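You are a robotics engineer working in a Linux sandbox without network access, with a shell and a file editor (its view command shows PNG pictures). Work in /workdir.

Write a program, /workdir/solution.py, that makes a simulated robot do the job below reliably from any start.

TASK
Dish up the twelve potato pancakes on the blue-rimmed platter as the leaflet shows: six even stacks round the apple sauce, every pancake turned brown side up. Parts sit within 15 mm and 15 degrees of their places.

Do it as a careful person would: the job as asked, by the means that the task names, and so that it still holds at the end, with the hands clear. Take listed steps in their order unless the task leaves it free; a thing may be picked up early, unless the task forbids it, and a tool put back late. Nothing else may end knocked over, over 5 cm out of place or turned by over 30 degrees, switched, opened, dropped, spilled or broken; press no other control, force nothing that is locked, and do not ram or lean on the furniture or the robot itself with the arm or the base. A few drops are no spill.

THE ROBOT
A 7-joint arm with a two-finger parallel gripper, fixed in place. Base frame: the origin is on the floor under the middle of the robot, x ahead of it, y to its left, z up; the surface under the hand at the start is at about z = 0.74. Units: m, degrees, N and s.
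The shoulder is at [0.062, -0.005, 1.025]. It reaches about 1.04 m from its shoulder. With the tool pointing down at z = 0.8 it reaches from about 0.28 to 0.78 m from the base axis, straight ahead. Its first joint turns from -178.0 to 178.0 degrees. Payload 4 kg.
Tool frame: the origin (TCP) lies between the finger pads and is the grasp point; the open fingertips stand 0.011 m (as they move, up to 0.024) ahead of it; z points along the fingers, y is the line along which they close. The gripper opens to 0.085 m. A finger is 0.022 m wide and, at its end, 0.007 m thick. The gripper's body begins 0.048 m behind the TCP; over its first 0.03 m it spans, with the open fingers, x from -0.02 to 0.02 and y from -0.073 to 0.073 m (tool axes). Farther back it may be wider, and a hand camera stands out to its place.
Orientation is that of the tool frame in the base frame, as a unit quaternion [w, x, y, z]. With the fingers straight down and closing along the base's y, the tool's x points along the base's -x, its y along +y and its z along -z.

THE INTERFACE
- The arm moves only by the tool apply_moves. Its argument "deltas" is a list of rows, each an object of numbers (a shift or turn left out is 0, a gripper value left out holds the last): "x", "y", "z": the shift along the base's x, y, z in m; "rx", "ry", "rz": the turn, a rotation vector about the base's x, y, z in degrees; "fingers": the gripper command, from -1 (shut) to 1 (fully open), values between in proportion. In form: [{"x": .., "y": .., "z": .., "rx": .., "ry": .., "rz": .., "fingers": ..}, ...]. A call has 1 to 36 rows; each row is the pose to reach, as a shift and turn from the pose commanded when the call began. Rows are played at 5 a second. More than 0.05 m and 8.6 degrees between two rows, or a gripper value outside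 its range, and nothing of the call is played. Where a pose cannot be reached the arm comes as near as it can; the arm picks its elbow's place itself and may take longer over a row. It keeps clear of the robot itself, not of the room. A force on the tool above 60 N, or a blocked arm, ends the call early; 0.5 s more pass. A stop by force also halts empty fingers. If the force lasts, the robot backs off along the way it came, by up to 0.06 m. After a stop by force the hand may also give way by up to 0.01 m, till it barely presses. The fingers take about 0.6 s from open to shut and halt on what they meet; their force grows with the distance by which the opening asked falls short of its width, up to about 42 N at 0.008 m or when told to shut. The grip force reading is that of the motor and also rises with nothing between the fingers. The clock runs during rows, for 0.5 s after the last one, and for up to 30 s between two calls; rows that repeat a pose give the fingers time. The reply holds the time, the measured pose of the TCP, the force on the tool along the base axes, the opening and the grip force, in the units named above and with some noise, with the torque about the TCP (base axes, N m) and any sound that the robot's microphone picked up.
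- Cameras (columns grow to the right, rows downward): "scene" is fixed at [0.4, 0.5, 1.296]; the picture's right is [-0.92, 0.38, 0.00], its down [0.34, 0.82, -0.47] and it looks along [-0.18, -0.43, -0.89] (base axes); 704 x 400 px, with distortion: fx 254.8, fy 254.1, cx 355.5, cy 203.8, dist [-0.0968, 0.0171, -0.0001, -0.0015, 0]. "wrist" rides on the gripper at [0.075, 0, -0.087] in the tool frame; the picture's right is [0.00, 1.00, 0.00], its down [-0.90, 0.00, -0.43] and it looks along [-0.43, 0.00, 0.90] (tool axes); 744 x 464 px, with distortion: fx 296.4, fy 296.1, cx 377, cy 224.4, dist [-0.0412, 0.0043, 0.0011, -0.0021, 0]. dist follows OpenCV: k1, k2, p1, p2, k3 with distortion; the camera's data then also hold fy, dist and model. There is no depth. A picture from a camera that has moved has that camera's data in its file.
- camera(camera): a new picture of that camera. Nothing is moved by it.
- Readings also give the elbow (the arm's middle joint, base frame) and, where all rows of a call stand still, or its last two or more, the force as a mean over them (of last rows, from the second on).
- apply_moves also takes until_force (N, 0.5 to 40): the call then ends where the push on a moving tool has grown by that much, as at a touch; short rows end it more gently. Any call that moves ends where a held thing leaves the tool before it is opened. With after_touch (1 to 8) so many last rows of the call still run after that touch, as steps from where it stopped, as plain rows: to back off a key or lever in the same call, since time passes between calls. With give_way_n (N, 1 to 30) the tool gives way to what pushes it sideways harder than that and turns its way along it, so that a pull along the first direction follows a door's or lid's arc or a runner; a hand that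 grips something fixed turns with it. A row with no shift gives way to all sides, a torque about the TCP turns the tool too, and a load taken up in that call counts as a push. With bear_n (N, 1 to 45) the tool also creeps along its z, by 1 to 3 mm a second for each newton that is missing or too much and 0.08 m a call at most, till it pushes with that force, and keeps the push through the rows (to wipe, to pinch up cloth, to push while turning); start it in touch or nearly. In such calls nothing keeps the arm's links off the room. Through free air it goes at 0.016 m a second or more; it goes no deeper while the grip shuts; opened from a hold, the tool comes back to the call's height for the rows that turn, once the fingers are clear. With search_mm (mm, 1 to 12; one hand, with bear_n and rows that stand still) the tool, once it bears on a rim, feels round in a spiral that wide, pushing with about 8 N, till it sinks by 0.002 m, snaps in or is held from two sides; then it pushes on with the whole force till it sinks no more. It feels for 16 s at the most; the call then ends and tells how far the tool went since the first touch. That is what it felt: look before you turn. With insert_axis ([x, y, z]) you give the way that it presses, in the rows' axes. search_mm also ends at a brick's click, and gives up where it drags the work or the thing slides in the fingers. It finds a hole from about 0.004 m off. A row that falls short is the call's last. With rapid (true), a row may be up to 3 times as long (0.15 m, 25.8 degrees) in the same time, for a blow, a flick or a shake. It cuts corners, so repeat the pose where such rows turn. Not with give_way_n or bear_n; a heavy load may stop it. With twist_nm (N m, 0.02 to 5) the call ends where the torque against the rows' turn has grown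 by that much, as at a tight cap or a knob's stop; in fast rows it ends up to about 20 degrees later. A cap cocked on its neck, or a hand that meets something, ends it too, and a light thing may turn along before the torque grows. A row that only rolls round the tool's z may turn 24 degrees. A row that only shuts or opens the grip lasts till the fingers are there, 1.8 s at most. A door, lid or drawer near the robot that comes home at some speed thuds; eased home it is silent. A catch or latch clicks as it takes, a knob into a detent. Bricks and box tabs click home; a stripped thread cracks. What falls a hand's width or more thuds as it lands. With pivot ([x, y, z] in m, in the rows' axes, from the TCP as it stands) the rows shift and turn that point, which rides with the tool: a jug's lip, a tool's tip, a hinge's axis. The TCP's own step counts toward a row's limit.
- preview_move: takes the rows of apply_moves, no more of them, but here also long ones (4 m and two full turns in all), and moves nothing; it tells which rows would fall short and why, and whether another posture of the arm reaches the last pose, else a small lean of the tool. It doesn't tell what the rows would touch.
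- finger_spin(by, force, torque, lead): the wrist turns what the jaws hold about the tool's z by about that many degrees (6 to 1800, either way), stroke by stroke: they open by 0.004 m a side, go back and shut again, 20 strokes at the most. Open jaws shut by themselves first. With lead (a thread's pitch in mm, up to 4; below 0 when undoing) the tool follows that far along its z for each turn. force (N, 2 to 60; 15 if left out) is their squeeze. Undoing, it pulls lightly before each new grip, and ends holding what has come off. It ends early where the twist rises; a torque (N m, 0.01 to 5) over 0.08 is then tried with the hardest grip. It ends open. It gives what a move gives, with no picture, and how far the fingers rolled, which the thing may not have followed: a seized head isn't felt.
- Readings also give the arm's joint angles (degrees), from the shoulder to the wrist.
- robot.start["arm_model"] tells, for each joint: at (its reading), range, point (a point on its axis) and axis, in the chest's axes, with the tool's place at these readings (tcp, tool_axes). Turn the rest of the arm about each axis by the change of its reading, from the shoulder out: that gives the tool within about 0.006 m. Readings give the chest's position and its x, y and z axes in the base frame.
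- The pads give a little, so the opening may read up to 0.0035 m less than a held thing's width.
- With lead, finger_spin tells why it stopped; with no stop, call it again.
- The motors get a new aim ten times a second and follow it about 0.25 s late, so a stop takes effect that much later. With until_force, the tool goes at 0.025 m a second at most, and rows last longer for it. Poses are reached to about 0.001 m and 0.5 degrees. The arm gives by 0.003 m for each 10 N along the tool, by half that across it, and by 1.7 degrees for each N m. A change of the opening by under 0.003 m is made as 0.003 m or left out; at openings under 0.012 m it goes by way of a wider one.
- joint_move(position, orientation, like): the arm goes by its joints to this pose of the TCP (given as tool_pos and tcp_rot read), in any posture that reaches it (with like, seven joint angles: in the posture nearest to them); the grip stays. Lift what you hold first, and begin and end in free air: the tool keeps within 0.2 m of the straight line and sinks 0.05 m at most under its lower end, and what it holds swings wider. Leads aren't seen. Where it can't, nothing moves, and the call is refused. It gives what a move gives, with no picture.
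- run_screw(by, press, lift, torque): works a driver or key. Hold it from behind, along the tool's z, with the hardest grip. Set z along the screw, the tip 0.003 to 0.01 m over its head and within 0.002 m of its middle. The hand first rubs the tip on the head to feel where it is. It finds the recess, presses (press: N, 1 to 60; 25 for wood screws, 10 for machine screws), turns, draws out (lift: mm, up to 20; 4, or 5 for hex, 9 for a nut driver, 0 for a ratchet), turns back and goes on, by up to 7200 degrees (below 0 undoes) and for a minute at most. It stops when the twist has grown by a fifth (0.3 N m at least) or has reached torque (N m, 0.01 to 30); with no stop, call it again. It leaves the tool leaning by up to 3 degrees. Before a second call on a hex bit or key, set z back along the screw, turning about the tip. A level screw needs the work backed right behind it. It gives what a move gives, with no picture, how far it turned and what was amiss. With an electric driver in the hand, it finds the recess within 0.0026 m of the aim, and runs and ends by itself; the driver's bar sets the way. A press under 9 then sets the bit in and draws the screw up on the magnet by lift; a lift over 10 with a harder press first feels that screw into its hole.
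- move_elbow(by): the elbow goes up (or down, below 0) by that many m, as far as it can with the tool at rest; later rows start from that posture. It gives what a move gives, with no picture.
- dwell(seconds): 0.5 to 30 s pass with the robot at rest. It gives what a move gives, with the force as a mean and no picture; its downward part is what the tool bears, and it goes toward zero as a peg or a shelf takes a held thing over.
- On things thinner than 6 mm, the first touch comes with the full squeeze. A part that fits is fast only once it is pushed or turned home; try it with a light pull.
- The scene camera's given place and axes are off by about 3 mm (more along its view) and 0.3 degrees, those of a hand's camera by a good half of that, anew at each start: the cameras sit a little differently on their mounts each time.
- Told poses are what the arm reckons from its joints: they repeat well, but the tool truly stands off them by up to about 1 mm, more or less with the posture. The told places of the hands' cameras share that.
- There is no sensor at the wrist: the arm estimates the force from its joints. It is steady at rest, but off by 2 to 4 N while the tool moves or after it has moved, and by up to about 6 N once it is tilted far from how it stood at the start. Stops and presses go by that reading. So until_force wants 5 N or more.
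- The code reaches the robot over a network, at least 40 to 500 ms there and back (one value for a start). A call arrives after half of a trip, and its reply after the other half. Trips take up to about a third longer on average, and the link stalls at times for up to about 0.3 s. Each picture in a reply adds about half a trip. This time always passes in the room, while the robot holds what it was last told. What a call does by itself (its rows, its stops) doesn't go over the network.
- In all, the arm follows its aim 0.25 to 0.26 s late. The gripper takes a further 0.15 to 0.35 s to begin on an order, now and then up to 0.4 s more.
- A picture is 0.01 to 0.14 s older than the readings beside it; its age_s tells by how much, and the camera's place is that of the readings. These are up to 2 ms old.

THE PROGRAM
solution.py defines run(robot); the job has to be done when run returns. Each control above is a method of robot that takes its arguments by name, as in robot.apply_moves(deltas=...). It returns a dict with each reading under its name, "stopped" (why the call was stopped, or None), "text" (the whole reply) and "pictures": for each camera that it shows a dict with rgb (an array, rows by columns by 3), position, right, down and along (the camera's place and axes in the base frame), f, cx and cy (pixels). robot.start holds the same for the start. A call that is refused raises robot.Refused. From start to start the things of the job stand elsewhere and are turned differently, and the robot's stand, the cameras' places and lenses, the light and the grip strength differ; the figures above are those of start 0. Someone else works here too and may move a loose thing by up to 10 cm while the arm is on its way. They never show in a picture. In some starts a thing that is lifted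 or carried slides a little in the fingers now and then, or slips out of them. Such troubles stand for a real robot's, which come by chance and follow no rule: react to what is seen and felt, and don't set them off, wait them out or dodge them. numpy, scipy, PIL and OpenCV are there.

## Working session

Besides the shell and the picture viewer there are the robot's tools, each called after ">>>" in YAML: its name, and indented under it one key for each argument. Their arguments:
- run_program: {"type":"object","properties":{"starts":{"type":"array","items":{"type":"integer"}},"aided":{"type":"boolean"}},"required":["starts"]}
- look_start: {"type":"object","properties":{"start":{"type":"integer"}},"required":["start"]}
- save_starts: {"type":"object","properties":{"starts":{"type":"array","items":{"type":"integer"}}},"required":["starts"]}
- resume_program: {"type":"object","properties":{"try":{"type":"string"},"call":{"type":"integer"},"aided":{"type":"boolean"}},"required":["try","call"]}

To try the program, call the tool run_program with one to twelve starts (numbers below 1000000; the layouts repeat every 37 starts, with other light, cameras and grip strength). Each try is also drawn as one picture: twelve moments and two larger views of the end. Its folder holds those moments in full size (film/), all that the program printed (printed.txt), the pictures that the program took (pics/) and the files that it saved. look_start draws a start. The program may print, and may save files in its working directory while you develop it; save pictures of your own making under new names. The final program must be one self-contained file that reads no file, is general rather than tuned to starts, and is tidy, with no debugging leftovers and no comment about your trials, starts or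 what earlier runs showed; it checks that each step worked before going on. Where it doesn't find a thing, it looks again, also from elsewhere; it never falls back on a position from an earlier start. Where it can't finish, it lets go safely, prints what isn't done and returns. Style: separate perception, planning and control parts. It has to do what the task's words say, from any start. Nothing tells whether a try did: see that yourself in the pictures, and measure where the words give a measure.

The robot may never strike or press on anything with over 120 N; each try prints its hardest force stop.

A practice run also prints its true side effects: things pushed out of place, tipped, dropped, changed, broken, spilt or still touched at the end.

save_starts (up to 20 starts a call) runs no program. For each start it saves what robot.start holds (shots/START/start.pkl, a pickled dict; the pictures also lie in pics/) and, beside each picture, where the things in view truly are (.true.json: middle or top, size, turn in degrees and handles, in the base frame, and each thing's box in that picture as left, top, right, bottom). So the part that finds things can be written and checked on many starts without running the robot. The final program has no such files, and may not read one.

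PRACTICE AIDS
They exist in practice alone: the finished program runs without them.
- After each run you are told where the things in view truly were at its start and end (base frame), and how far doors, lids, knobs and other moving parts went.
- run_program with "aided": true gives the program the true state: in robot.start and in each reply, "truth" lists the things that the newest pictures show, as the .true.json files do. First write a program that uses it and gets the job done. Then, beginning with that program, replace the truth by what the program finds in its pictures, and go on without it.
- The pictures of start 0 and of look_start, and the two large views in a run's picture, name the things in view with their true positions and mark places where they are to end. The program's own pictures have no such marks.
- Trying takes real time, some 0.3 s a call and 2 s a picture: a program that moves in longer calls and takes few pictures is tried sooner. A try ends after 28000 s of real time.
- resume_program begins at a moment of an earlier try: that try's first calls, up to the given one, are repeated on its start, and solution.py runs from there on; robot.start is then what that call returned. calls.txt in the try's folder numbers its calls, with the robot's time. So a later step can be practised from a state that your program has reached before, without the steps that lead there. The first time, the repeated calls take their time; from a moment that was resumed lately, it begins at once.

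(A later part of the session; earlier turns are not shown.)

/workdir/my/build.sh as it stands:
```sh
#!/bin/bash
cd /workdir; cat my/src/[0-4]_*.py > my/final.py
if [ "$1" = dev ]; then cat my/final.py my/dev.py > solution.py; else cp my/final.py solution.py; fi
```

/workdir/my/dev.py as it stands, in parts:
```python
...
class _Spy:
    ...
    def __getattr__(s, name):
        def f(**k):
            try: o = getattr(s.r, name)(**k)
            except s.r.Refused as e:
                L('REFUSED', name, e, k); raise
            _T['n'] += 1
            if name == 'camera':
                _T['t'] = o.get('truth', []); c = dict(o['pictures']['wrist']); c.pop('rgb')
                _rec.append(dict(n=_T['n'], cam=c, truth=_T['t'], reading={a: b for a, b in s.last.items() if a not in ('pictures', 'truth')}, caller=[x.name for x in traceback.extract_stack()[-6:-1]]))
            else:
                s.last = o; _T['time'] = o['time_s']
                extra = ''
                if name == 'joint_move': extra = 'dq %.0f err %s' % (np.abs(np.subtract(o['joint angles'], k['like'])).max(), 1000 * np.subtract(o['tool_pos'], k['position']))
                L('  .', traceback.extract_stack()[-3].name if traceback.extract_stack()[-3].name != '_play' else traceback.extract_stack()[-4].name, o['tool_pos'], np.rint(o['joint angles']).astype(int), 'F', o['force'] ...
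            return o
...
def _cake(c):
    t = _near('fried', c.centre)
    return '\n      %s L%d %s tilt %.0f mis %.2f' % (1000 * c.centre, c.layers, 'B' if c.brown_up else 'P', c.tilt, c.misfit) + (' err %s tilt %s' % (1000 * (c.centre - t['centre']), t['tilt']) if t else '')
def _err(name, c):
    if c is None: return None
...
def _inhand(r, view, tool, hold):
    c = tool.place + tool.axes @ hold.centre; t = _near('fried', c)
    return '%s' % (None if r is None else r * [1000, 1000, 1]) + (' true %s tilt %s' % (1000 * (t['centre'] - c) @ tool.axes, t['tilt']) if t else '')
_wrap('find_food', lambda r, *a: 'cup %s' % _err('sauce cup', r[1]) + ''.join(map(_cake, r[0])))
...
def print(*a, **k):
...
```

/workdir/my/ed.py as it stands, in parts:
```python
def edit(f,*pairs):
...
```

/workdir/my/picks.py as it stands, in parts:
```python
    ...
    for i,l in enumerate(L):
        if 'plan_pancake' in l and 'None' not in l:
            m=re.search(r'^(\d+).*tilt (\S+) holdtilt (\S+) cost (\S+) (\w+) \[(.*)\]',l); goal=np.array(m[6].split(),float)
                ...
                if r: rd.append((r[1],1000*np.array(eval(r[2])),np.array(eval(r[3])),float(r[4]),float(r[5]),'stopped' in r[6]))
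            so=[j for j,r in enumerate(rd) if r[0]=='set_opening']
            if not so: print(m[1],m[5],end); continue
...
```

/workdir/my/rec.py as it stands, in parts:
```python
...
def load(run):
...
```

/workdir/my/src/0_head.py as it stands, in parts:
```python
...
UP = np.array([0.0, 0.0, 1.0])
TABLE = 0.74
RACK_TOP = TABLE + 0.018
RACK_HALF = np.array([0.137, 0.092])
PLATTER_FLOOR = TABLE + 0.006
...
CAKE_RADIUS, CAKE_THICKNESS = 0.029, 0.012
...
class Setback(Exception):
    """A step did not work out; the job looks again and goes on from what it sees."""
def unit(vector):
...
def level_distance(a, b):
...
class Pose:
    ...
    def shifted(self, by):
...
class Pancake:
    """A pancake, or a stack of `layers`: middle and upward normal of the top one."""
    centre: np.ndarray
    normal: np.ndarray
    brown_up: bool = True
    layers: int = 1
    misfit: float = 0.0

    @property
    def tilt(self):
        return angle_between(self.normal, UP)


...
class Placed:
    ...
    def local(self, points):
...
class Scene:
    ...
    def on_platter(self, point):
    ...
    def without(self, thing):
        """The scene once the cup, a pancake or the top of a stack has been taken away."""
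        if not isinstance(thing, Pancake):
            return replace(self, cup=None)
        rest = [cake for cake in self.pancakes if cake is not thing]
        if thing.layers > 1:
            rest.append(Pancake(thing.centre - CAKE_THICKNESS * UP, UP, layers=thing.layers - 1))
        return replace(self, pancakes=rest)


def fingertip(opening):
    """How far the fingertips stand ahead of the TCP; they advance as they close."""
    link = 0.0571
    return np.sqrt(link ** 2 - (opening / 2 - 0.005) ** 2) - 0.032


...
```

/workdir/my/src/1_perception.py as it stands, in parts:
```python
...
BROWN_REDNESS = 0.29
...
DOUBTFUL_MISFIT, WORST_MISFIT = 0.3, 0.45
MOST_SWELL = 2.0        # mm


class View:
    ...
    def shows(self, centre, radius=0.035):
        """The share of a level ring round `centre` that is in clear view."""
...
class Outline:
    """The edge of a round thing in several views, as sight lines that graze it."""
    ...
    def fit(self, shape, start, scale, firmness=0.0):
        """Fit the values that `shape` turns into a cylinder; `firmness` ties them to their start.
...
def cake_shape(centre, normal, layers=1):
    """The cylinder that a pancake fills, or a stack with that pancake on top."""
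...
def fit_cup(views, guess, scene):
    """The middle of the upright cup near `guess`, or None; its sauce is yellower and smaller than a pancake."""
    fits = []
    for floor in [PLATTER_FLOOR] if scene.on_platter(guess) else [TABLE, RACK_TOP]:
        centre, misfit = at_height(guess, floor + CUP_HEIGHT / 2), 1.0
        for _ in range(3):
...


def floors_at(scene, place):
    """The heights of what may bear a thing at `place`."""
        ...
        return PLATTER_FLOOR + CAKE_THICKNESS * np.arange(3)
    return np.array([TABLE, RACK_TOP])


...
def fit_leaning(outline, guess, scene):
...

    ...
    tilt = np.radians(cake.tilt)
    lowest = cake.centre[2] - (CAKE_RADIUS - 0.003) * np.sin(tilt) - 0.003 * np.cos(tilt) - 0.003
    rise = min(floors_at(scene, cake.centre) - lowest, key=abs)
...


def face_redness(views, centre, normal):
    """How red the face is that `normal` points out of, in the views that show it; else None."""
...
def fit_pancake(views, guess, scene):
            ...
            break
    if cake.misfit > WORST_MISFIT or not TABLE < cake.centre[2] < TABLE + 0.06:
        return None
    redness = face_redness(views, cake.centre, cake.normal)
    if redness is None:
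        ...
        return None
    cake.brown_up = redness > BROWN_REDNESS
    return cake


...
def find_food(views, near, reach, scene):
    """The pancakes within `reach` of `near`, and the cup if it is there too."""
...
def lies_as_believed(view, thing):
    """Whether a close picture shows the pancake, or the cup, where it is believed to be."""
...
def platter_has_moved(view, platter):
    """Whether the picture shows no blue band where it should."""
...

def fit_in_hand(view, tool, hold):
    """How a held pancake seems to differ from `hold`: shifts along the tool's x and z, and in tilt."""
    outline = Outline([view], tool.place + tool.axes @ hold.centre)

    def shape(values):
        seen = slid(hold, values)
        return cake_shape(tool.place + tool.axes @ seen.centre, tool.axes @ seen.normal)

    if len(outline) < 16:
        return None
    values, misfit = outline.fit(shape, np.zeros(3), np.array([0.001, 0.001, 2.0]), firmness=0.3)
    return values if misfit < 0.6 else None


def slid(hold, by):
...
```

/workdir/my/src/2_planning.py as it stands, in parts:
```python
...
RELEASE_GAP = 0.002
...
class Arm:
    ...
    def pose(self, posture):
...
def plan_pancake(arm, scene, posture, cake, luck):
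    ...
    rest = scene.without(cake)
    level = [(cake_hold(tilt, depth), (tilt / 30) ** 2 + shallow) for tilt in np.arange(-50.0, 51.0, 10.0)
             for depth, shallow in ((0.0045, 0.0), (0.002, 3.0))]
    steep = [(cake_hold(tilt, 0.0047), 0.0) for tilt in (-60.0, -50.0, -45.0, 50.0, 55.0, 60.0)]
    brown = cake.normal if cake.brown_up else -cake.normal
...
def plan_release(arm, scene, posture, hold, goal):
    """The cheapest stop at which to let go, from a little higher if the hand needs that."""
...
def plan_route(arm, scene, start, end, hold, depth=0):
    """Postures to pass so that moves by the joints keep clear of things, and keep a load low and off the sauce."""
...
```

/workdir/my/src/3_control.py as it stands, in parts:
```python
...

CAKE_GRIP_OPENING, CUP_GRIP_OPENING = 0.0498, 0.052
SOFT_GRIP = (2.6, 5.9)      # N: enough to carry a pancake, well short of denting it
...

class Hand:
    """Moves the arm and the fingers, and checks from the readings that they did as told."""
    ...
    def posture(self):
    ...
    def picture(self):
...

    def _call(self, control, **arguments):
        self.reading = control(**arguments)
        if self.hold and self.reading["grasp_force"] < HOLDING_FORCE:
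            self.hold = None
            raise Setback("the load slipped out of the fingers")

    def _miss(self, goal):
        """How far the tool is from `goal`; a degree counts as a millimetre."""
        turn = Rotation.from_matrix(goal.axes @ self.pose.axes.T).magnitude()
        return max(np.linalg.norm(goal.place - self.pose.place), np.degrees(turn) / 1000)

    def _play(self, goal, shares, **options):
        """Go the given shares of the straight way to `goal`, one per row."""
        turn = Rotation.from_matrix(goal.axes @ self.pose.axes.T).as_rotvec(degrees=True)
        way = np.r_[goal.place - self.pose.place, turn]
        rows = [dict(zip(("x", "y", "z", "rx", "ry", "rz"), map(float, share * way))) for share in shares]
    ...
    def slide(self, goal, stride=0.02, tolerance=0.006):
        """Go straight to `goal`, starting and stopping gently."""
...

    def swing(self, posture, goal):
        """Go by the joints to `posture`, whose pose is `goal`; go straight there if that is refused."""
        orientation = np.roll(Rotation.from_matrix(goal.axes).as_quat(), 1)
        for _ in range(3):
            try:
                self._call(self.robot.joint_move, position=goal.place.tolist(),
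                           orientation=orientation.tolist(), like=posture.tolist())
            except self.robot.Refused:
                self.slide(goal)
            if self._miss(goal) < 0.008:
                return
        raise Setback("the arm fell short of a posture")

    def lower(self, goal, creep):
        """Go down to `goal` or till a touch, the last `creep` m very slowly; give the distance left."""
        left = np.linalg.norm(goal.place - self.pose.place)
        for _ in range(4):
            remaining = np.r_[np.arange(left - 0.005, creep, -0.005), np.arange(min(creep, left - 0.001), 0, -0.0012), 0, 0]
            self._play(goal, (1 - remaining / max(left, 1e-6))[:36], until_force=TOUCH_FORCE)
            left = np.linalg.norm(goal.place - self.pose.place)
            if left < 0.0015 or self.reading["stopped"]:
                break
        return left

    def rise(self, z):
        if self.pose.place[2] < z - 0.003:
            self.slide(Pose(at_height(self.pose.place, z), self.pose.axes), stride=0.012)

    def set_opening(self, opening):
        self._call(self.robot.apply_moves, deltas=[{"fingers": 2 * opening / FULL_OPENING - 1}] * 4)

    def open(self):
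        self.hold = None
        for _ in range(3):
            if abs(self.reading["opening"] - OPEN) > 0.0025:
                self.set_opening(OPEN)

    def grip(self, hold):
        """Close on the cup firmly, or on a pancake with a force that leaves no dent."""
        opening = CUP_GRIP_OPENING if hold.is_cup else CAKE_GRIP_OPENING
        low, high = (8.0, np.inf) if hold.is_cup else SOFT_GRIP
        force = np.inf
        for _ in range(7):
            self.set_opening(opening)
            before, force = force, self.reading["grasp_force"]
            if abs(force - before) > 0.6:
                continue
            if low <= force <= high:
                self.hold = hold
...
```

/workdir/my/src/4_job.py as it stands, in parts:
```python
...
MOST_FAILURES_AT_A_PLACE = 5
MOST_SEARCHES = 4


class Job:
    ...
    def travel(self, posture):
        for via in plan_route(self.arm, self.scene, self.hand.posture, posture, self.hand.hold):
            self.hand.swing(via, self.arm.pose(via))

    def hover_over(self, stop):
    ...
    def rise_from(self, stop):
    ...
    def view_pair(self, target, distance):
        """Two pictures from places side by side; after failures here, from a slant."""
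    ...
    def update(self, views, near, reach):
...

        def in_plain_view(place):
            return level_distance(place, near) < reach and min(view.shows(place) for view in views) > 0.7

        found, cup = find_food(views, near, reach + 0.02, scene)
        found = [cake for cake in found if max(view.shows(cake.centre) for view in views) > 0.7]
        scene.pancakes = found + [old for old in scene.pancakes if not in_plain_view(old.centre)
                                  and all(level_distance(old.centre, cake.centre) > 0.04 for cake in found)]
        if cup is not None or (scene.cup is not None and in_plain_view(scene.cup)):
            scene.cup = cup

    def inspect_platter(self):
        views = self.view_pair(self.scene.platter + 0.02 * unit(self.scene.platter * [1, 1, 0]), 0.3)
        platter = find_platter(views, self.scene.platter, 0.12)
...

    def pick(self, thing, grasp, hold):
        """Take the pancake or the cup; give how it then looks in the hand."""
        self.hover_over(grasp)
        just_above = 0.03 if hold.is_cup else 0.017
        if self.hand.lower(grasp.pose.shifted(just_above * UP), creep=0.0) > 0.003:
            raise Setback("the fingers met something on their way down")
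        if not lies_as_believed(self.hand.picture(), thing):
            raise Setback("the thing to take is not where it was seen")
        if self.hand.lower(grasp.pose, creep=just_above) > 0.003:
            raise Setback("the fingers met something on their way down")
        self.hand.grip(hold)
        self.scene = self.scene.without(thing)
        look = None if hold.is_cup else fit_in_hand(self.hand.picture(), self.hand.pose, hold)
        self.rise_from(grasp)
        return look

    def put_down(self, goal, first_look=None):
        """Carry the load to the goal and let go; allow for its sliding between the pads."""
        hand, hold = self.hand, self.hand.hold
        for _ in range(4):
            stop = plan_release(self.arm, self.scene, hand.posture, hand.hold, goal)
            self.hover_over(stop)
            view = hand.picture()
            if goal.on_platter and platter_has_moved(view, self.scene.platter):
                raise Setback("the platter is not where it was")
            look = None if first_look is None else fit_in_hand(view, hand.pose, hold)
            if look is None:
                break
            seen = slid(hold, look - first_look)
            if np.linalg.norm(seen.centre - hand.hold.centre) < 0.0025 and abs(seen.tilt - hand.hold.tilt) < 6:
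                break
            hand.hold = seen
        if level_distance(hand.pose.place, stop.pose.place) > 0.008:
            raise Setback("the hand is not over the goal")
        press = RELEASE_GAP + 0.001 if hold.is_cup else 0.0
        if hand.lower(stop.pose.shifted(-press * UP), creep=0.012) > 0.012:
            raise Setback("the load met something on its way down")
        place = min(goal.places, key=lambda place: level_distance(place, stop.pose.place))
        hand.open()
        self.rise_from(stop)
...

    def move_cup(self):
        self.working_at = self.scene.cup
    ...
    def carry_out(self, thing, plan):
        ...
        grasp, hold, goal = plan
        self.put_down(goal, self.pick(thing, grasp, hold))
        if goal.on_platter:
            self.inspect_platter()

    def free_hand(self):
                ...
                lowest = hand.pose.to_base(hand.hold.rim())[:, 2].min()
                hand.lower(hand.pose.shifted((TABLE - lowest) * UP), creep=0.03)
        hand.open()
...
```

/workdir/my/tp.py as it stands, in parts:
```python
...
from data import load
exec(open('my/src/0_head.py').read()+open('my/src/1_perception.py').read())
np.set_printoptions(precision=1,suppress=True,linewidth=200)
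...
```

```bash
cd /workdir; python3 - <<'EOF'
import sys; sys.path.insert(0,'my')
from ed import edit
edit('src/0_head.py',
("    misfit: float = 0.0\n","    misfit: float = 0.0\n    seen_by: int = 0\n"),
("""        return replace(self, pancakes=rest)
""","""        return replace(self, pancakes=rest)

    def with_pancake_at(self, place):
        \"\"\"The scene once a pancake has been laid at `place`, on whatever lay there.\"\"\"
        under = [cake for cake in self.pancakes if level_distance(cake.centre, place) < CAKE_RADIUS]
        top = Pancake(place, UP, layers=1 + sum(cake.layers for cake in under))
        return replace(self, pancakes=[cake for cake in self.pancakes if cake not in under] + [top])
"""))
edit('src/1_perception.py',
("""    return np.array([TABLE, RACK_TOP])
""","""    if any(np.all(np.abs(rack.local(place)) < RACK_HALF - 0.015) for rack in scene.racks):
        return np.array([RACK_TOP])
    return np.array([TABLE, RACK_TOP])
"""),
("    for floor in [PLATTER_FLOOR] if scene.on_platter(guess) else [TABLE, RACK_TOP]:","    for floor in [PLATTER_FLOOR] if scene.on_platter(guess) else floors_at(scene, guess):"),
("    lowest = cake.centre[2] - (CAKE_RADIUS","def face_redness",'''    lowest = cake.centre[2] - (CAKE_RADIUS - 0.004) * np.sin(tilt) - 0.002 * np.cos(tilt) - 0.003
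    rise = min(floors_at(scene, cake.centre) - lowest, key=abs)
    if abs(rise) < 0.008:
        sight = np.mean(outline.origins, axis=0) - cake.centre
        cake.centre = cake.centre + rise * sight / sight[2]
    elif rise > 0:
        cake.misfit = 1.0
    return cake


'''),
("""    if cake.misfit > WORST_MISFIT or not TABLE < cake.centre[2] < TABLE + 0.06:
        return None
""","""    if cake.misfit > (WORST_MISFIT if cake.tilt < 60 else DOUBTFUL_MISFIT) or cake.centre[2] > TABLE + 0.06:
        return None
"""),
("    cake.brown_up = redness > BROWN_REDNESS\n    return cake\n","    return replace(cake, brown_up=redness > BROWN_REDNESS, seen_by=len(outline.origins))\n"),
("def fit_in_hand(",None,'''def fit_in_hand(view, tool, hold):
    """How the held pancake sits between the pads now, where it may have slid or turned; None if unclear."""
    def slid(by):
        return replace(hold, centre=hold.centre + [by[0], 0.0, by[1]], tilt=hold.tilt + by[2])

    def shape(by):
        return cake_shape(tool.place + tool.axes @ slid(by).centre, tool.axes @ slid(by).normal)

    outline = Outline([view], shape(np.zeros(3))[0])
    if len(outline) < 16:
        return None
    by, misfit = outline.fit(shape, np.zeros(3), np.array([0.001, 0.001, 2.0]), firmness=0.3)
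    return slid(by - SQUEEZED_LOOK) if misfit < 0.6 else None
'''),
("MOST_SWELL = 2.0        # mm\n","MOST_SWELL = 2.0        # mm\nSQUEEZED_LOOK = np.array([-0.001, 0.002, -1.0])     # how far a squeezed pancake seems to have slid\n"))
edit('src/2_planning.py',
("""             for depth, shallow in ((0.0045, 0.0), (0.002, 3.0))]
""","""             for depth, shallow in depths]
"""),
("""    level = [(cake_hold""","""    depths = [(0.0045, 0.0), (0.002, 3.0)] + [(0.008, -1.5)] * bool(cake.tilt > 8)
    level = [(cake_hold"""))
edit('src/3_control.py',
("CAKE_GRIP_OPENING, CUP","class Hand",'''CAKE_GRIP_OPENING = 0.0507      # squeezes with about 3.5 N, and too little to crush a pancake
CUP_GRIP_OPENING = 0.052
HOLDING_FORCE = 0.55
TOUCH_FORCE, BUMP_FORCE = 5.0, 12.0


'''),
("    def _call(","    def _miss(",'''    def _call(self, control, **arguments):
        self.reading = control(**arguments)
        if self.hold and not self._feels_load():
            self.hold = None
            raise Setback("the load slipped out of the fingers")

    def _feels_load(self):
        """Whether something is between the pads; a faint grip force is read again, since it is noisy."""
        forces = [self.reading["grasp_force"]]
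        while len(forces) < 3 and np.mean(forces) < 2 * HOLDING_FORCE:
            self.reading = self.robot.dwell(seconds=0.5)
            forces.append(self.reading["grasp_force"])
        return np.mean(forces) > HOLDING_FORCE

'''),
("    def swing(","    def rise(",'''    def swing(self, posture, goal):
        """Go by the joints to `posture`, whose pose is `goal`; go straight there if that is refused."""
        orientation = np.roll(Rotation.from_matrix(goal.axes).as_quat(), 1)
        for _ in range(4):
            try:
                self._call(self.robot.joint_move, position=goal.place.tolist(),
                           orientation=orientation.tolist(), like=posture.tolist())
            except self.robot.Refused:
                self.slide(goal)
            if self._miss(goal) < 0.008:
                return
        raise Setback("the arm fell short of a posture")

    def _descend(self, goal, step, until_force):
        """Go down to `goal` in rows of `step` m or till a touch; give the distance left.

        The force estimate jumps as the arm sets off, so a stop counts as a touch only
        if the push stays or if the next attempt gets no farther.
        """
        left, push = np.linalg.norm(goal.place - self.pose.place), self.reading["force"][2]
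        for attempt in range(6):
            remaining = np.r_[np.arange(left - step, 0, -step), 0, 0]
            self._play(goal, (1 - remaining / max(left, 1e-6))[:36], until_force=until_force)
            before, left = left, np.linalg.norm(goal.place - self.pose.place)
            pushed = "force" in (self.reading["stopped"] or "") and self.reading["force"][2] - push > 0.7 * until_force
            if left < 0.0015 or pushed or (attempt and before - left < 0.001):
                break
        return left

    def approach(self, goal):
        """Go down to `goal` through what should be free air."""
        if self._descend(goal, 0.005, BUMP_FORCE) > 0.003:
            raise Setback("the hand met something on its way down")

    def creep(self, goal):
        """Go down slowly to `goal` or till a light touch; give the distance left."""
        return self._descend(goal, 0.0012, TOUCH_FORCE)

'''),
("    def grip(",None,'''    def grip(self, hold):
        """Close on the cup firmly, or on a pancake lightly; it is never squeezed any tighter."""
        height = self.pose.place[2]
        for _ in range(3):
            self.set_opening(CUP_GRIP_OPENING if hold.is_cup else CAKE_GRIP_OPENING)
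            if not self.reading["stopped"]:
                break
        if not self._feels_load() or self.pose.place[2] > height + 0.0027:
            raise Setback("the fingers got no proper grip")
        self.hold = hold
'''))
edit('src/4_job.py',
("""        for via in plan_route(self.arm, self.scene, self.hand.posture, posture, self.hand.hold):
            self.hand.swing(via, self.arm.pose(via))
""","""        start = self.hand.posture
        for via in plan_route(self.arm, self.scene, start, posture, self.hand.hold):
            legs = 1 + int(np.abs(via - start).max() / LONGEST_LEG)
            for leg in np.linspace(start, via, legs + 1)[1:]:
                self.hand.swing(leg, self.arm.pose(leg))
            start = via
"""),
("MOST_SEARCHES = 4\n","MOST_SEARCHES = 4\nLONGEST_LEG = 130.0     # of any joint in one move\n"),
("        def in_plain_view(place):","        if cup is not None or",'''        def in_plain_view(place):
            return level_distance(place, near) < reach and min(view.shows(place) for view in views) > 0.85

        def apart(cake, others):
            return all(level_distance(cake.centre, other.centre) > 0.04 for other in others)

        found, cup = find_food(views, near, reach + 0.02, scene)
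        sure = [cake for cake in found if cake.seen_by > 1]
        kept = [old for old in scene.pancakes if apart(old, sure) and not in_plain_view(old.centre)]
        scene.pancakes = sure + kept + [cake for cake in found if cake.seen_by == 1 and apart(cake, kept)]
'''),
("self.view_pair(self.scene.platter + 0.02 * unit(self.scene.platter * [1, 1, 0]), 0.3)","self.view_pair(self.scene.platter - 0.005 * unit(self.scene.platter * [1, 1, 0]), 0.32)"),
("    def pick(","    def move_cup(",'''    def pick(self, thing, grasp, hold):
        """Take the pancake or the cup, after a last look from just above it."""
        self.hover_over(grasp)
        self.hand.approach(grasp.pose.shifted((0.03 if hold.is_cup else 0.017) * UP))
        if not lies_as_believed(self.hand.picture(), thing):
            raise Setback("the thing to take is not where it was seen")
        if self.hand.creep(grasp.pose) > 0.0025:
            raise Setback("the fingers met something on their way down")
        self.hand.grip(hold)
        self.scene = self.scene.without(thing)
        self.rise_from(grasp)

    def bring_over(self, goal):
        """Carry the load to above the goal, allowing for its sliding between the pads; give the stop."""
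        hand = self.hand
        for attempt in range(3):
            stop = plan_release(self.arm, self.scene, hand.posture, hand.hold, goal)
            self.hover_over(stop)
            view = hand.picture()
            if goal.on_platter and platter_has_moved(view, self.scene.platter):
                raise Setback("the platter is not where it was")
            seen = None if hand.hold.is_cup or attempt == 2 else fit_in_hand(view, hand.pose, hand.hold)
            if seen is None or (np.linalg.norm(seen.centre - hand.hold.centre) < 0.005
                                and abs(seen.tilt - hand.hold.tilt) < 10):
                return stop
            hand.hold = seen

    def put_down(self, goal):
        hand, is_cup = self.hand, self.hand.hold.is_cup
        stop = self.bring_over(goal)
        hand.approach(stop.pose.shifted(0.014 * UP))
        if hand.creep(stop.pose.shifted(-RELEASE_GAP * is_cup * UP)) > 0.008:
            raise Setback("the load met something on its way down")
        place = min(goal.places, key=lambda place: level_distance(place, stop.pose.place))
        hand.open()
        self.rise_from(stop)
        self.scene = replace(self.scene, cup=place) if is_cup else self.scene.with_pancake_at(place)

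'''),
("        self.put_down(goal, self.pick(thing, grasp, hold))\n","        self.pick(thing, grasp, hold)\n        self.put_down(goal)\n"),
("hand.lower(hand.pose.shifted((TABLE - lowest) * UP), creep=0.03)","hand.creep(hand.pose.shifted((TABLE - lowest) * UP))"))
edit('dev.py',
("    return '%s' % (None if r is None else r * [1000, 1000, 1]) +","    return '%s' % (None if r is None else np.r_[1000 * (r.centre - hold.centre), r.tilt - hold.tilt]) +"),
("traceback.extract_stack()[-3].name if traceback.extract_stack()[-3].name != '_play' else traceback.extract_stack()[-4].name","[x.name for x in traceback.extract_stack()[:-1] if x.name[0] != '_'][-1]"),
("'\\n      %s L%d %s tilt %.0f mis %.2f' % (1000 * c.centre, c.layers, 'B' if c.brown_up else 'P', c.tilt, c.misfit)","'\\n      %s L%d %s tilt %.0f mis %.2f v%d' % (1000 * c.centre, c.layers, 'B' if c.brown_up else 'P', c.tilt, c.misfit, c.seen_by)"))
EOF
my/build.sh dev; python3 my/tp.py 2>&1 | grep -E "tilt [1-9]|MISS|platter" | cut -c1-130 | head -40;  python3 my/tplan.py 0 2>&1 | cut -c1-150 | head -9
```

```text
0 platter [ 1.1 -1.4] rack [ 3.1 -2.4] 0 rack [ 0.1 -2.4] 1 leaf [92.2 -8.3] -0 cup [ 1.6 -2.2  0. ] 12 t 1.7 1.7
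     C [ 1.  -0.5 -0.4] tilt 37/36 mis 0.03 red 0.00 v0
     C [ 0.7 -0.7 -0.8] tilt 30/30 mis 0.06 red 0.00 v0
12 platter [-0.2 -0.7] rack [-0.2 -0.7] 0 rack [-0.2  1.3] 0 leaf [94.9 -1.9] 2 cup [-1.6 -1.1  0. ] 12 t 1.4 1.8
14 platter [-0.4  3.1] rack [-0.4  3.1] 0 rack [-1.4  2.1] 0 leaf [92.8 -3.2] 1 cup [-0.8  2.9  0. ] 12 t 1.4 2.2
     C [ 0.3  2.8 -0.2] tilt 37/38 mis 0.05 red 0.00 v0
     C [-2.1  0.9 -0.2] tilt 26/24 mis 0.05 red 0.00 v0
15 platter [-3.  2.] rack [-3.  1.] 0 rack [-3.  4.] -1 leaf [93.5 -6. ] 1 cup [-2.7  1.2  0. ] 12 t 1.3 1.8
19 platter [2.9 1.7] rack [1.9 0.7] 0 rack [ 1.9 -0.3] 0 leaf [92.9 -1.8] 0 cup [1.8 1.4 0. ] 12 t 1.4 1.7
     C [ 0.3  1.6 -0.1] tilt 38/38 mis 0.06 red 0.00 v0
22 platter [2.1 0.9] rack [ 1.1 -2.1] 0 rack [2.1 3.9] 0 leaf [90.1 -5.3] 1 cup [ 3. -1.  0.] 12 t 1.4 2.1
     C [ 1.1 -0.5 -0.5] tilt 40/41 mis 0.07 red 0.00 v0
     C [ 2.  -0.   0.2] tilt 27/26 mis 0.04 red 0.00 v0
26 platter [0.5 1.9] rack [-1.5  1.9] 0 rack [1.5 2.9] 0 leaf None cup None 11 t 1.3 3.0
     C [-0.5  1.5  1.4] tilt 36/32 mis 0.08 red 0.00 v0
     C [ 0.6 -1.   0.1] tilt 38/37 mis 0.07 red 0.00 v0
31 platter [-2.6  4.1] rack [-5.6  3.1] 0 rack [-0.6  4.1] 1 leaf [ 92.5 -31.2] -1 cup None 12 t 1.5 2.6
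32 platter [0.4 1.7] rack [2.4 0.7] 0 rack [-1.6  3.7] 0 leaf [90.  -8.7] -0 cup [1.  2.4 0. ] 12 t 1.8 1.6
     C [-0.1  1.1 -0.2] tilt 29/27 mis 0.05 red 0.00 v0
     C [-0.1  1.  -1.3] tilt 31/34 mis 0.05 red 0.00 v0
5 platter [0.6 0.6] rack [ 1.6 -0.4] 0 rack [-0.4  0.6] 1 leaf [93.4 -5. ] -0 cup [-0.2  0.5  0. ] 12 t 1.9 1.5
     C [ 1.7 -0.6  0.2] tilt 30/29 mis 0.06 red 0.00 v0
     C [ 2.3  0.9 -0.9] tilt 30/31 mis 0.05 red 0.00 v0
0 [-6.5 -0.8  3.2] [-1.  0.  0.  0.  1. -0. -0. -0. -1.]
   [713.1 251.9 775.9] tilt 10.0 cost 0.5 0.3 [19. 58.  0. 52. -6. 62. 34.] [ 18.  38.   0.  96. -14.  47. 102.] pl 1 1 0.1s
   [634.3 126.4 783.1] tilt 20.0 cost 1.1 1.9 [ 20.  42.   0.  90.  25.  38. -69.] [  28.   40.    0.   95.   27.   48. -107.] pl 1 1 0.4s
   [328.5 360.7 782.2] tilt -10.0 cost 2.4 1.8 [ 49.  38.   0.  95.  -8.  55. -34.] [ 28.  38.   0.  94. -12.  52. -60.] pl 1 1 0.5s
   [746.  164.  777.6] tilt 40.0 cost 1.7 3.3 [21. 60.  0. 49. 19. 65. -9.] [  45.   66.    0.   47.   27.   97. -139.] pl 1 1 0.2s
   [199.2 350.4 782.2] tilt -10.0 cost 2.5 2.0 [ 70.  32.   0. 107.   2.  50.   9.] [ 28.  36.   0. 100.   0.  54.   2.] pl 1 1 0.5s
   [ 669.7 -102.9  780.6] tilt 0.0 cost 2.3 2.6 [-10.  53.   0.  63.   0.  64. -10.] [ 22.  46.   0.  78.   0.  56. -12.] pl 1 1 0.5s
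   [277.4 547.9 774.5] tilt 20.0 cost 1.1 2.7 [73. 51.  0. 67.  9. 65. 65.] [  2.  32.   0. 111. -32.  40. 113.] pl 1 3 0.5s
   [811.9 -64.5 765.1] tilt 20.0 cost 2.5 1.8 [ -1.  60.   0.  50.  12.  53. -35.] [  28.   40.    0.   95.   27.   48. -107.] pl 1 1 0.4s
```

```bash
cd /workdir; sed -i 's/\[(0.008, -1.5)\]/[(0.0065, -2.0)]/' my/src/2_planning.py; my/build.sh dev; cat > my/c.sh <<'EOF'
#!/bin/bash
awk -v a=$2 -v b=$3 '{if($1 ~ /^[0-9]+$/) n=$1} n>=a&&n<=b' /workdir/runs/$1/log.txt | sed -E 's/ +/ /g; s/\([0-9.]+s\)$//' | cut -c1-${4:-160}
EOF
chmod +x my/c.sh; sed -i "s/'plan_pancake' in l and/'plan_pancake' in l and/; s/r\[0\]=='set_opening'/r[0]=='set_opening'/" my/picks.py
```

```text
(no output)
```

>>> run_program:
  starts: [32,22,1,2,3,4]
  aided: true

```text
start 32: the program ran to its end; ended at 806 s after 425 calls; force stops 0; side effects: none; picture: runs/011_start32/film.png
truly, at the start (base frame, m): round platter middle [0.397, 0.318, 0.748], turned -40.0 degrees; apple sauce cup middle [0.627, 0.338, 0.76], turned -50.0 degrees; fried potato pancake middle [0.078, 0.509, 0.764], turned 155.0 degrees; fried potato pancake middle [0.171, 0.432, 0.764], turned -2.0 degrees; fried potato pancake middle [0.179, 0.559, 0.764], turned 45.0 degrees; fried potato pancake middle [0.238, 0.491, 0.764], turned 92.0 degrees; fried potato pancake middle [0.227, 0.676, 0.759], turned -155.0 degrees; fried potato pancake middle [0.306, 0.55, 0.764], turned -174.0 degrees; fried potato pancake middle [0.488, 0.085, 0.764], turned -123.0 degrees; fried potato pancake middle [0.661, 0.004, 0.746], turned -146.0 degrees; fried potato pancake middle [0.571, 0.207, 0.764], turned 62.0 degrees; fried potato pancake middle [0.615, 0.085, 0.764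], turned 18.0 degrees; fried potato pancake middle [0.542, 0.007, 0.764], turned -134.0 degrees; fried potato pancake middle [0.726, 0.106, 0.757], turned 55.0 degrees; draining rack middle [0.209, 0.525, 0.749], turned -49.0 degrees
truly, at the end (base frame, m): round platter middle [0.397, 0.318, 0.748], turned -40.0 degrees; apple sauce cup middle [0.397, 0.318, 0.766], turned -40.0 degrees; fried potato pancake middle [0.409, 0.398, 0.752], turned 136.0 degrees; fried potato pancake middle [0.335, 0.37, 0.764], turned 159.0 degrees; fried potato pancake middle [0.32, 0.29, 0.764], turned 86.0 degrees; fried potato pancake middle [0.334, 0.37, 0.752], turned 63.0 degrees; fried potato pancake middle [0.321, 0.29, 0.752], turned -89.0 degrees; fried potato pancake middle [0.41, 0.4, 0.764], turned 89.0 degrees; fried potato pancake middle [0.384, 0.238, 0.764], turned 162.0 degrees; fried potato pancake middle [0.461, 0.268, 0.764], turned -137.0 degrees; fried potato pancake middle [0.46, 0.268, 0.752], turned 59.0 degrees; fried potato pancake middle [0.473, 0.349, 0.764], turned 31.0 degrees; fried potato pancake middle [0.384, 0.238, 0.752], turned -85.0 degrees; fried potato pancake middle [0.471, 0.348, 0.752], turned -79.0 degrees; draining rack middle [0.583, 0.117, 0.749], turned -45.0 degrees; draining rack middle [0.209, 0.525, 0.749], turned -49.0 degrees
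Looking again, because the thing to take is not where it was seen.
Looking again, because the load slipped out of the fingers.
Done: six stacks round the apple sauce.
EVAL n 12 worst mm 10 tilts 0 z [0.752, 0.764] cup [0] time 806.1

start 22: the program ran to its end; ended at 779 s after 372 calls; force stops 0; side effects: none; picture: runs/011_start22/film.png
truly, at the start (base frame, m): round platter middle [0.47, -0.056, 0.748], turned -89.0 degrees; apple sauce cup middle [0.634, -0.148, 0.76], turned -88.0 degrees; fried potato pancake middle [0.409, 0.321, 0.764], turned 19.0 degrees; fried potato pancake middle [0.386, 0.217, 0.764], turned -56.0 degrees; fried potato pancake middle [0.494, 0.284, 0.764], turned -9.0 degrees; fried potato pancake middle [0.474, 0.196, 0.764], turned 38.0 degrees; fried potato pancake middle [0.582, 0.264, 0.764], turned 85.0 degrees; fried potato pancake middle [0.561, 0.176, 0.764], turned 132.0 degrees; fried potato pancake middle [0.357, -0.269, 0.764], turned -169.0 degrees; fried potato pancake middle [0.467, -0.472, 0.746], turned -31.0 degrees; fried potato pancake middle [0.335, -0.411, 0.761], turned 131.0 degrees; fried potato pancake middle [0.446, -0.36, 0.764], turned -28.0 degrees; fried potato pancake middle [0.6, -0.278, 0.756], turned 12.0 degrees; fried potato pancake middle [0.566, -0.43, 0.755], turned -62.0 degrees; draining rack middle [0.484, 0.24, 0.749], turned -103.0 degrees
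truly, at the end (base frame, m): round platter middle [0.47, -0.056, 0.748], turned -89.0 degrees; apple sauce cup middle [0.471, -0.055, 0.766], turned -79.0 degrees; fried potato pancake middle [0.403, -0.011, 0.752], turned 0.0 degrees; fried potato pancake middle [0.475, 0.024, 0.764], turned -38.0 degrees; fried potato pancake middle [0.403, -0.01, 0.764], turned 33.0 degrees; fried potato pancake middle [0.475, 0.025, 0.752], turned 68.0 degrees; fried potato pancake middle [0.543, -0.018, 0.752], turned 55.0 degrees; fried potato pancake middle [0.542, -0.018, 0.764], turned 47.0 degrees; fried potato pancake middle [0.399, -0.093, 0.764], turned -69.0 degrees; fried potato pancake middle [0.469, -0.136, 0.764], turned -34.0 degrees; fried potato pancake middle [0.399, -0.092, 0.752], turned 66.0 degrees; fried potato pancake middle [0.54, -0.097, 0.764], turned -41.0 degrees; fried potato pancake middle [0.468, -0.137, 0.752], turned 92.0 degrees; fried potato pancake middle [0.54, -0.098, 0.752], turned -169.0 degrees; draining rack middle [0.446, -0.314, 0.749], turned -91.0 degrees; draining rack middle [0.484, 0.24, 0.749], turned -103.0 degrees
Done: six stacks round the apple sauce.
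EVAL n 12 worst mm 6 tilts 0 z [0.752, 0.764] cup [1] time 779.1

start 1: the program ran to its end; ended at 756 s after 400 calls; force stops 0; side effects: none; picture: runs/011_start1/film.png
truly, at the start (base frame, m): round platter middle [0.444, 0.299, 0.748], turned -46.0 degrees; apple sauce cup middle [0.647, 0.315, 0.76], turned -45.0 degrees; fried potato pancake middle [0.118, 0.452, 0.764], turned -64.0 degrees; fried potato pancake middle [0.236, 0.404, 0.764], turned 19.0 degrees; fried potato pancake middle [0.2, 0.526, 0.764], turned 66.0 degrees; fried potato pancake middle [0.279, 0.483, 0.764], turned 113.0 degrees; fried potato pancake middle [0.243, 0.605, 0.764], turned 160.0 degrees; fried potato pancake middle [0.322, 0.562, 0.764], turned -153.0 degrees; fried potato pancake middle [0.553, 0.08, 0.764], turned -126.0 degrees; fried potato pancake middle [0.614, 0.013, 0.764], turned -79.0 degrees; fried potato pancake middle [0.619, 0.141, 0.764], turned -32.0 degrees; fried potato pancake middle [0.68, 0.074, 0.764], turned 15.0 degrees; fried potato pancake middle [0.696, 0.22, 0.764], turned 75.0 degrees; fried potato pancake middle [0.797, 0.132, 0.764], turned -111.0 degrees; draining rack middle [0.24, 0.504, 0.749], turned -28.0 degrees
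truly, at the end (base frame, m): round platter middle [0.444, 0.299, 0.748], turned -46.0 degrees; apple sauce cup middle [0.443, 0.3, 0.766], turned -35.0 degrees; fried potato pancake middle [0.46, 0.378, 0.752], turned -74.0 degrees; fried potato pancake middle [0.383, 0.353, 0.764], turned 113.0 degrees; fried potato pancake middle [0.367, 0.275, 0.764], turned 21.0 degrees; fried potato pancake middle [0.383, 0.352, 0.752], turned 123.0 degrees; fried potato pancake middle [0.366, 0.274, 0.752], turned 78.0 degrees; fried potato pancake middle [0.46, 0.378, 0.764], turned -87.0 degrees; fried potato pancake middle [0.52, 0.325, 0.764], turned -173.0 degrees; fried potato pancake middle [0.427, 0.221, 0.752], turned -19.0 degrees; fried potato pancake middle [0.504, 0.245, 0.752], turned -52.0 degrees; fried potato pancake middle [0.427, 0.22, 0.764], turned 59.0 degrees; fried potato pancake middle [0.521, 0.325, 0.752], turned 96.0 degrees; fried potato pancake middle [0.504, 0.246, 0.764], turned 20.0 degrees; draining rack middle [0.65, 0.108, 0.749], turned -48.0 degrees; draining rack middle [0.24, 0.504, 0.749], turned -28.0 degrees
Looking again, because the load slipped out of the fingers.
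Done: six stacks round the apple sauce.
EVAL n 12 worst mm 6 tilts 0 z [0.752, 0.764] cup [1] time 755.8

start 2: the program ran to its end; ended at 1055 s after 518 calls; force stops 0; side effects: none; picture: runs/011_start2/film.png
truly, at the start (base frame, m): round platter middle [0.511, 0.293, 0.748], turned 54.0 degrees; apple sauce cup middle [0.739, 0.368, 0.76], turned -43.0 degrees; fried potato pancake middle [0.14, 0.447, 0.758], turned 57.0 degrees; fried potato pancake middle [0.289, 0.4, 0.764], turned 9.0 degrees; fried potato pancake middle [0.272, 0.526, 0.764], turned 56.0 degrees; fried potato pancake middle [0.344, 0.471, 0.764], turned 103.0 degrees; fried potato pancake middle [0.338, 0.633, 0.764], turned -81.0 degrees; fried potato pancake middle [0.399, 0.542, 0.764], turned -163.0 degrees; fried potato pancake middle [0.626, 0.091, 0.764], turned -124.0 degrees; fried potato pancake middle [0.689, 0.026, 0.764], turned -77.0 degrees; fried potato pancake middle [0.691, 0.153, 0.764], turned -30.0 degrees; fried potato pancake middle [0.753, 0.089, 0.764], turned 17.0 degrees; fried potato pancake middle [0.756, 0.216, 0.764], turned 64.0 degrees; fried potato pancake middle [0.881, 0.069, 0.746], turned 57.0 degrees; draining rack middle [0.722, 0.121, 0.749], turned -46.0 degrees
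truly, at the end (base frame, m): round platter middle [0.511, 0.293, 0.748], turned 54.0 degrees; apple sauce cup middle [0.51, 0.293, 0.766], turned 37.0 degrees; fried potato pancake middle [0.431, 0.281, 0.752], turned -94.0 degrees; fried potato pancake middle [0.46, 0.357, 0.764], turned 107.0 degrees; fried potato pancake middle [0.431, 0.28, 0.764], turned 31.0 degrees; fried potato pancake middle [0.461, 0.358, 0.752], turned 114.0 degrees; fried potato pancake middle [0.543, 0.368, 0.752], turned -112.0 degrees; fried potato pancake middle [0.545, 0.367, 0.764], turned -108.0 degrees; fried potato pancake middle [0.481, 0.218, 0.764], turned -35.0 degrees; fried potato pancake middle [0.56, 0.228, 0.764], turned -61.0 degrees; fried potato pancake middle [0.56, 0.229, 0.752], turned 0.0 degrees; fried potato pancake middle [0.592, 0.302, 0.764], turned -38.0 degrees; fried potato pancake middle [0.593, 0.303, 0.752], turned 73.0 degrees; fried potato pancake middle [0.481, 0.218, 0.752], turned 168.0 degrees; draining rack middle [0.722, 0.121, 0.749], turned -46.0 degrees; draining rack middle [0.308, 0.498, 0.749], turned -38.0 degrees
Looking again, because the load slipped out of the fingers.
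Looking again, because the thing to take is not where it was seen.
Looking again, because the thing to take is not where it was seen.
Looking again, because the thing to take is not where it was seen.
Looking again, because the thing to take is not where it was seen.
Looking again, because the thing to take is not where it was seen.
Done: six stacks round the apple sauce.
EVAL n 12 worst mm 14 tilts 0 z [0.752, 0.764] cup [1] time 1054.6

start 3: the program ran to its end; ended at 750 s after 378 calls; force stops 0; side effects: none; picture: runs/011_start3/film.png
truly, at the start (base frame, m): round platter middle [0.496, 0.298, 0.748], turned -47.0 degrees; apple sauce cup middle [0.718, 0.315, 0.76], turned -45.0 degrees; fried potato pancake middle [0.1, 0.47, 0.757], turned 1.0 degrees; fried potato pancake middle [0.233, 0.387, 0.764], turned -6.0 degrees; fried potato pancake middle [0.251, 0.513, 0.764], turned 41.0 degrees; fried potato pancake middle [0.305, 0.441, 0.764], turned 88.0 degrees; fried potato pancake middle [0.334, 0.646, 0.757], turned 8.0 degrees; fried potato pancake middle [0.377, 0.495, 0.764], turned -178.0 degrees; fried potato pancake middle [0.553, 0.028, 0.764], turned -121.0 degrees; fried potato pancake middle [0.75, 0.111, 0.764], turned -147.0 degrees; fried potato pancake middle [0.621, -0.087, 0.764], turned -48.0 degrees; fried potato pancake middle [0.68, 0.033, 0.764], turned 20.0 degrees; fried potato pancake middle [0.651, 0.157, 0.764], turned -29.0 degrees; fried potato pancake middle [0.814, 0.011, 0.746], turned 143.0 degrees; draining rack middle [0.278, 0.477, 0.749], turned -53.0 degrees; side plate middle [0.286, 0.357, 0.569], turned -45.0 degrees
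truly, at the end (base frame, m): round platter middle [0.496, 0.298, 0.748], turned -47.0 degrees; apple sauce cup middle [0.496, 0.297, 0.766], turned 15.0 degrees; fried potato pancake middle [0.422, 0.266, 0.764], turned -149.0 degrees; fried potato pancake middle [0.43, 0.347, 0.764], turned 175.0 degrees; fried potato pancake middle [0.572, 0.327, 0.764], turned 42.0 degrees; fried potato pancake middle [0.431, 0.347, 0.752], turned 58.0 degrees; fried potato pancake middle [0.506, 0.376, 0.752], turned -137.0 degrees; fried potato pancake middle [0.506, 0.377, 0.764], turned -110.0 degrees; fried potato pancake middle [0.487, 0.216, 0.764], turned -10.0 degrees; fried potato pancake middle [0.571, 0.328, 0.752], turned -128.0 degrees; fried potato pancake middle [0.486, 0.216, 0.752], turned 83.0 degrees; fried potato pancake middle [0.56, 0.249, 0.764], turned 24.0 degrees; fried potato pancake middle [0.56, 0.249, 0.752], turned -9.0 degrees; fried potato pancake middle [0.421, 0.265, 0.752], turned 165.0 degrees; draining rack middle [0.647, 0.064, 0.749], turned -43.0 degrees; draining rack middle [0.278, 0.477, 0.749], turned -53.0 degrees
Done: six stacks round the apple sauce.
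EVAL n 12 worst mm 13 tilts 0 z [0.752, 0.764] cup [1] time 749.6

start 4: the program ran to its end; ended at 877 s after 403 calls; force stops 0; side effects: none; picture: runs/011_start4/film.png
truly, at the start (base frame, m): round platter middle [0.433, 0.301, 0.748], turned -48.0 degrees; apple sauce cup middle [0.647, 0.315, 0.76], turned -45.0 degrees; fried potato pancake middle [0.069, 0.481, 0.761], turned -140.0 degrees; fried potato pancake middle [0.159, 0.42, 0.764], turned -16.0 degrees; fried potato pancake middle [0.199, 0.541, 0.764], turned 31.0 degrees; fried potato pancake middle [0.24, 0.461, 0.764], turned 78.0 degrees; fried potato pancake middle [0.304, 0.628, 0.764], turned 108.0 degrees; fried potato pancake middle [0.32, 0.502, 0.764], turned 172.0 degrees; fried potato pancake middle [0.558, 0.088, 0.764], turned -129.0 degrees; fried potato pancake middle [0.615, 0.017, 0.764], turned -82.0 degrees; fried potato pancake middle [0.612, 0.169, 0.764], turned 122.0 degrees; fried potato pancake middle [0.685, 0.074, 0.764], turned 12.0 degrees; fried potato pancake middle [0.699, 0.2, 0.764], turned 59.0 degrees; fried potato pancake middle [0.777, 0.107, 0.764], turned 106.0 degrees; draining rack middle [0.219, 0.501, 0.749], turned -63.0 degrees
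truly, at the end (base frame, m): round platter middle [0.433, 0.301, 0.748], turned -48.0 degrees; apple sauce cup middle [0.432, 0.302, 0.766], turned -35.0 degrees; fried potato pancake middle [0.361, 0.262, 0.752], turned -169.0 degrees; fried potato pancake middle [0.362, 0.345, 0.764], turned -60.0 degrees; fried potato pancake middle [0.361, 0.263, 0.764], turned 63.0 degrees; fried potato pancake middle [0.503, 0.344, 0.764], turned 80.0 degrees; fried potato pancake middle [0.433, 0.382, 0.752], turned 119.0 degrees; fried potato pancake middle [0.433, 0.382, 0.764], turned 118.0 degrees; fried potato pancake middle [0.503, 0.263, 0.764], turned 158.0 degrees; fried potato pancake middle [0.433, 0.221, 0.752], turned -1.0 degrees; fried potato pancake middle [0.502, 0.263, 0.752], turned 113.0 degrees; fried potato pancake middle [0.433, 0.221, 0.764], turned 56.0 degrees; fried potato pancake middle [0.502, 0.342, 0.752], turned 81.0 degrees; fried potato pancake middle [0.361, 0.344, 0.752], turned 83.0 degrees; draining rack middle [0.657, 0.109, 0.749], turned -51.0 degrees; draining rack middle [0.219, 0.501, 0.749], turned -63.0 degrees
Looking again, because the load slipped out of the fingers.
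Done: six stacks round the apple sauce.
EVAL n 12 worst mm 23 tilts 0 z [0.752, 0.764] cup [1] time 876.0
```

```bash
cd /workdir; grep -H "find_leaflet" runs/011*/log.txt | cut -c1-100; grep -H -E "SAY Look|REFUSED" runs/011*/log.txt | cut -c1-130; python3 - <<'EOF'
import pickle,glob
for f in sorted(glob.glob('/workdir/runs/011*/rec.pkl')):
    E=pickle.load(open(f,'rb')); S={}
    for e in E:
        for t in e['truth']:
            if t['name'] not in ('fried potato pancake','round platter','apple sauce cup','draining rack'): S[t['name']]=(t['centre'],t['yaw'])
    print(f.split('/')[-2],{k:v for k,v in S.items() if 'leaflet' in k})
EOF
```

```text
runs/011_start1/log.txt:11 18s find_leaflet [688.4 420.  740. ] 48 (0.2s)
runs/011_start2/log.txt:12 19s find_leaflet [746.2 496.5 740. ] 38 (0.2s)
runs/011_start22/log.txt:12 20s find_leaflet [766.6  -4.8 740. ] -3 (0.2s)
runs/011_start3/log.txt:11 17s find_leaflet [769.9 461.7 740. ] 53 (0.2s)
runs/011_start32/log.txt:11 16s find_leaflet [647.1 459.3 740. ] 51 (0.2s)
runs/011_start4/log.txt:11 18s find_leaflet [672.4 447.8 740. ] 60 (0.5s)
runs/011_start1/log.txt:245 470s SAY Looking again, because the load slipped out of the fingers.
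runs/011_start2/log.txt:104 208s SAY Looking again, because the load slipped out of the fingers.
runs/011_start2/log.txt:192 385s SAY Looking again, because the thing to take is not where it was seen.
runs/011_start2/log.txt:296 596s SAY Looking again, because the thing to take is not where it was seen.
runs/011_start2/log.txt:379 766s SAY Looking again, because the thing to take is not where it was seen.
runs/011_start2/log.txt:402 810s SAY Looking again, because the thing to take is not where it was seen.
runs/011_start2/log.txt:425 856s SAY Looking again, because the thing to take is not where it was seen.
runs/011_start3/log.txt:276 547s REFUSED joint_move it found no way there; nothing moved {'position': [0.02969996653275544, 0.4554
runs/011_start32/log.txt:100 179s SAY Looking again, because the thing to take is not where it was seen.
runs/011_start32/log.txt:388 746s SAY Looking again, because the load slipped out of the fingers.
runs/011_start4/log.txt:65 136s SAY Looking again, because the load slipped out of the fingers.
runs/011_start4/log.txt:163 334s REFUSED joint_move it found no way there; nothing moved {'position': [0.0006613455980307662, 0.46
runs/011_start4/log.txt:275 595s REFUSED joint_move it found no way there; nothing moved {'position': [0.13718920794362965, 0.4621
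011_start1 {'pancake platter leaflet': ([0.752, 0.488, 0.873], -42.0)}
011_start2 {'pancake platter leaflet': ([0.825, 0.551, 0.873], -52.0)}
011_start22 {'pancake platter leaflet': ([0.857, -0.013, 0.873], -93.0)}
011_start3 {'pancake platter leaflet': ([0.821, 0.54, 0.873], -37.0)}
011_start32 {'pancake platter leaflet': ([0.701, 0.534, 0.873], -39.0)}
011_start4 {'pancake platter leaflet': ([0.713, 0.532, 0.873], -30.0)}
```

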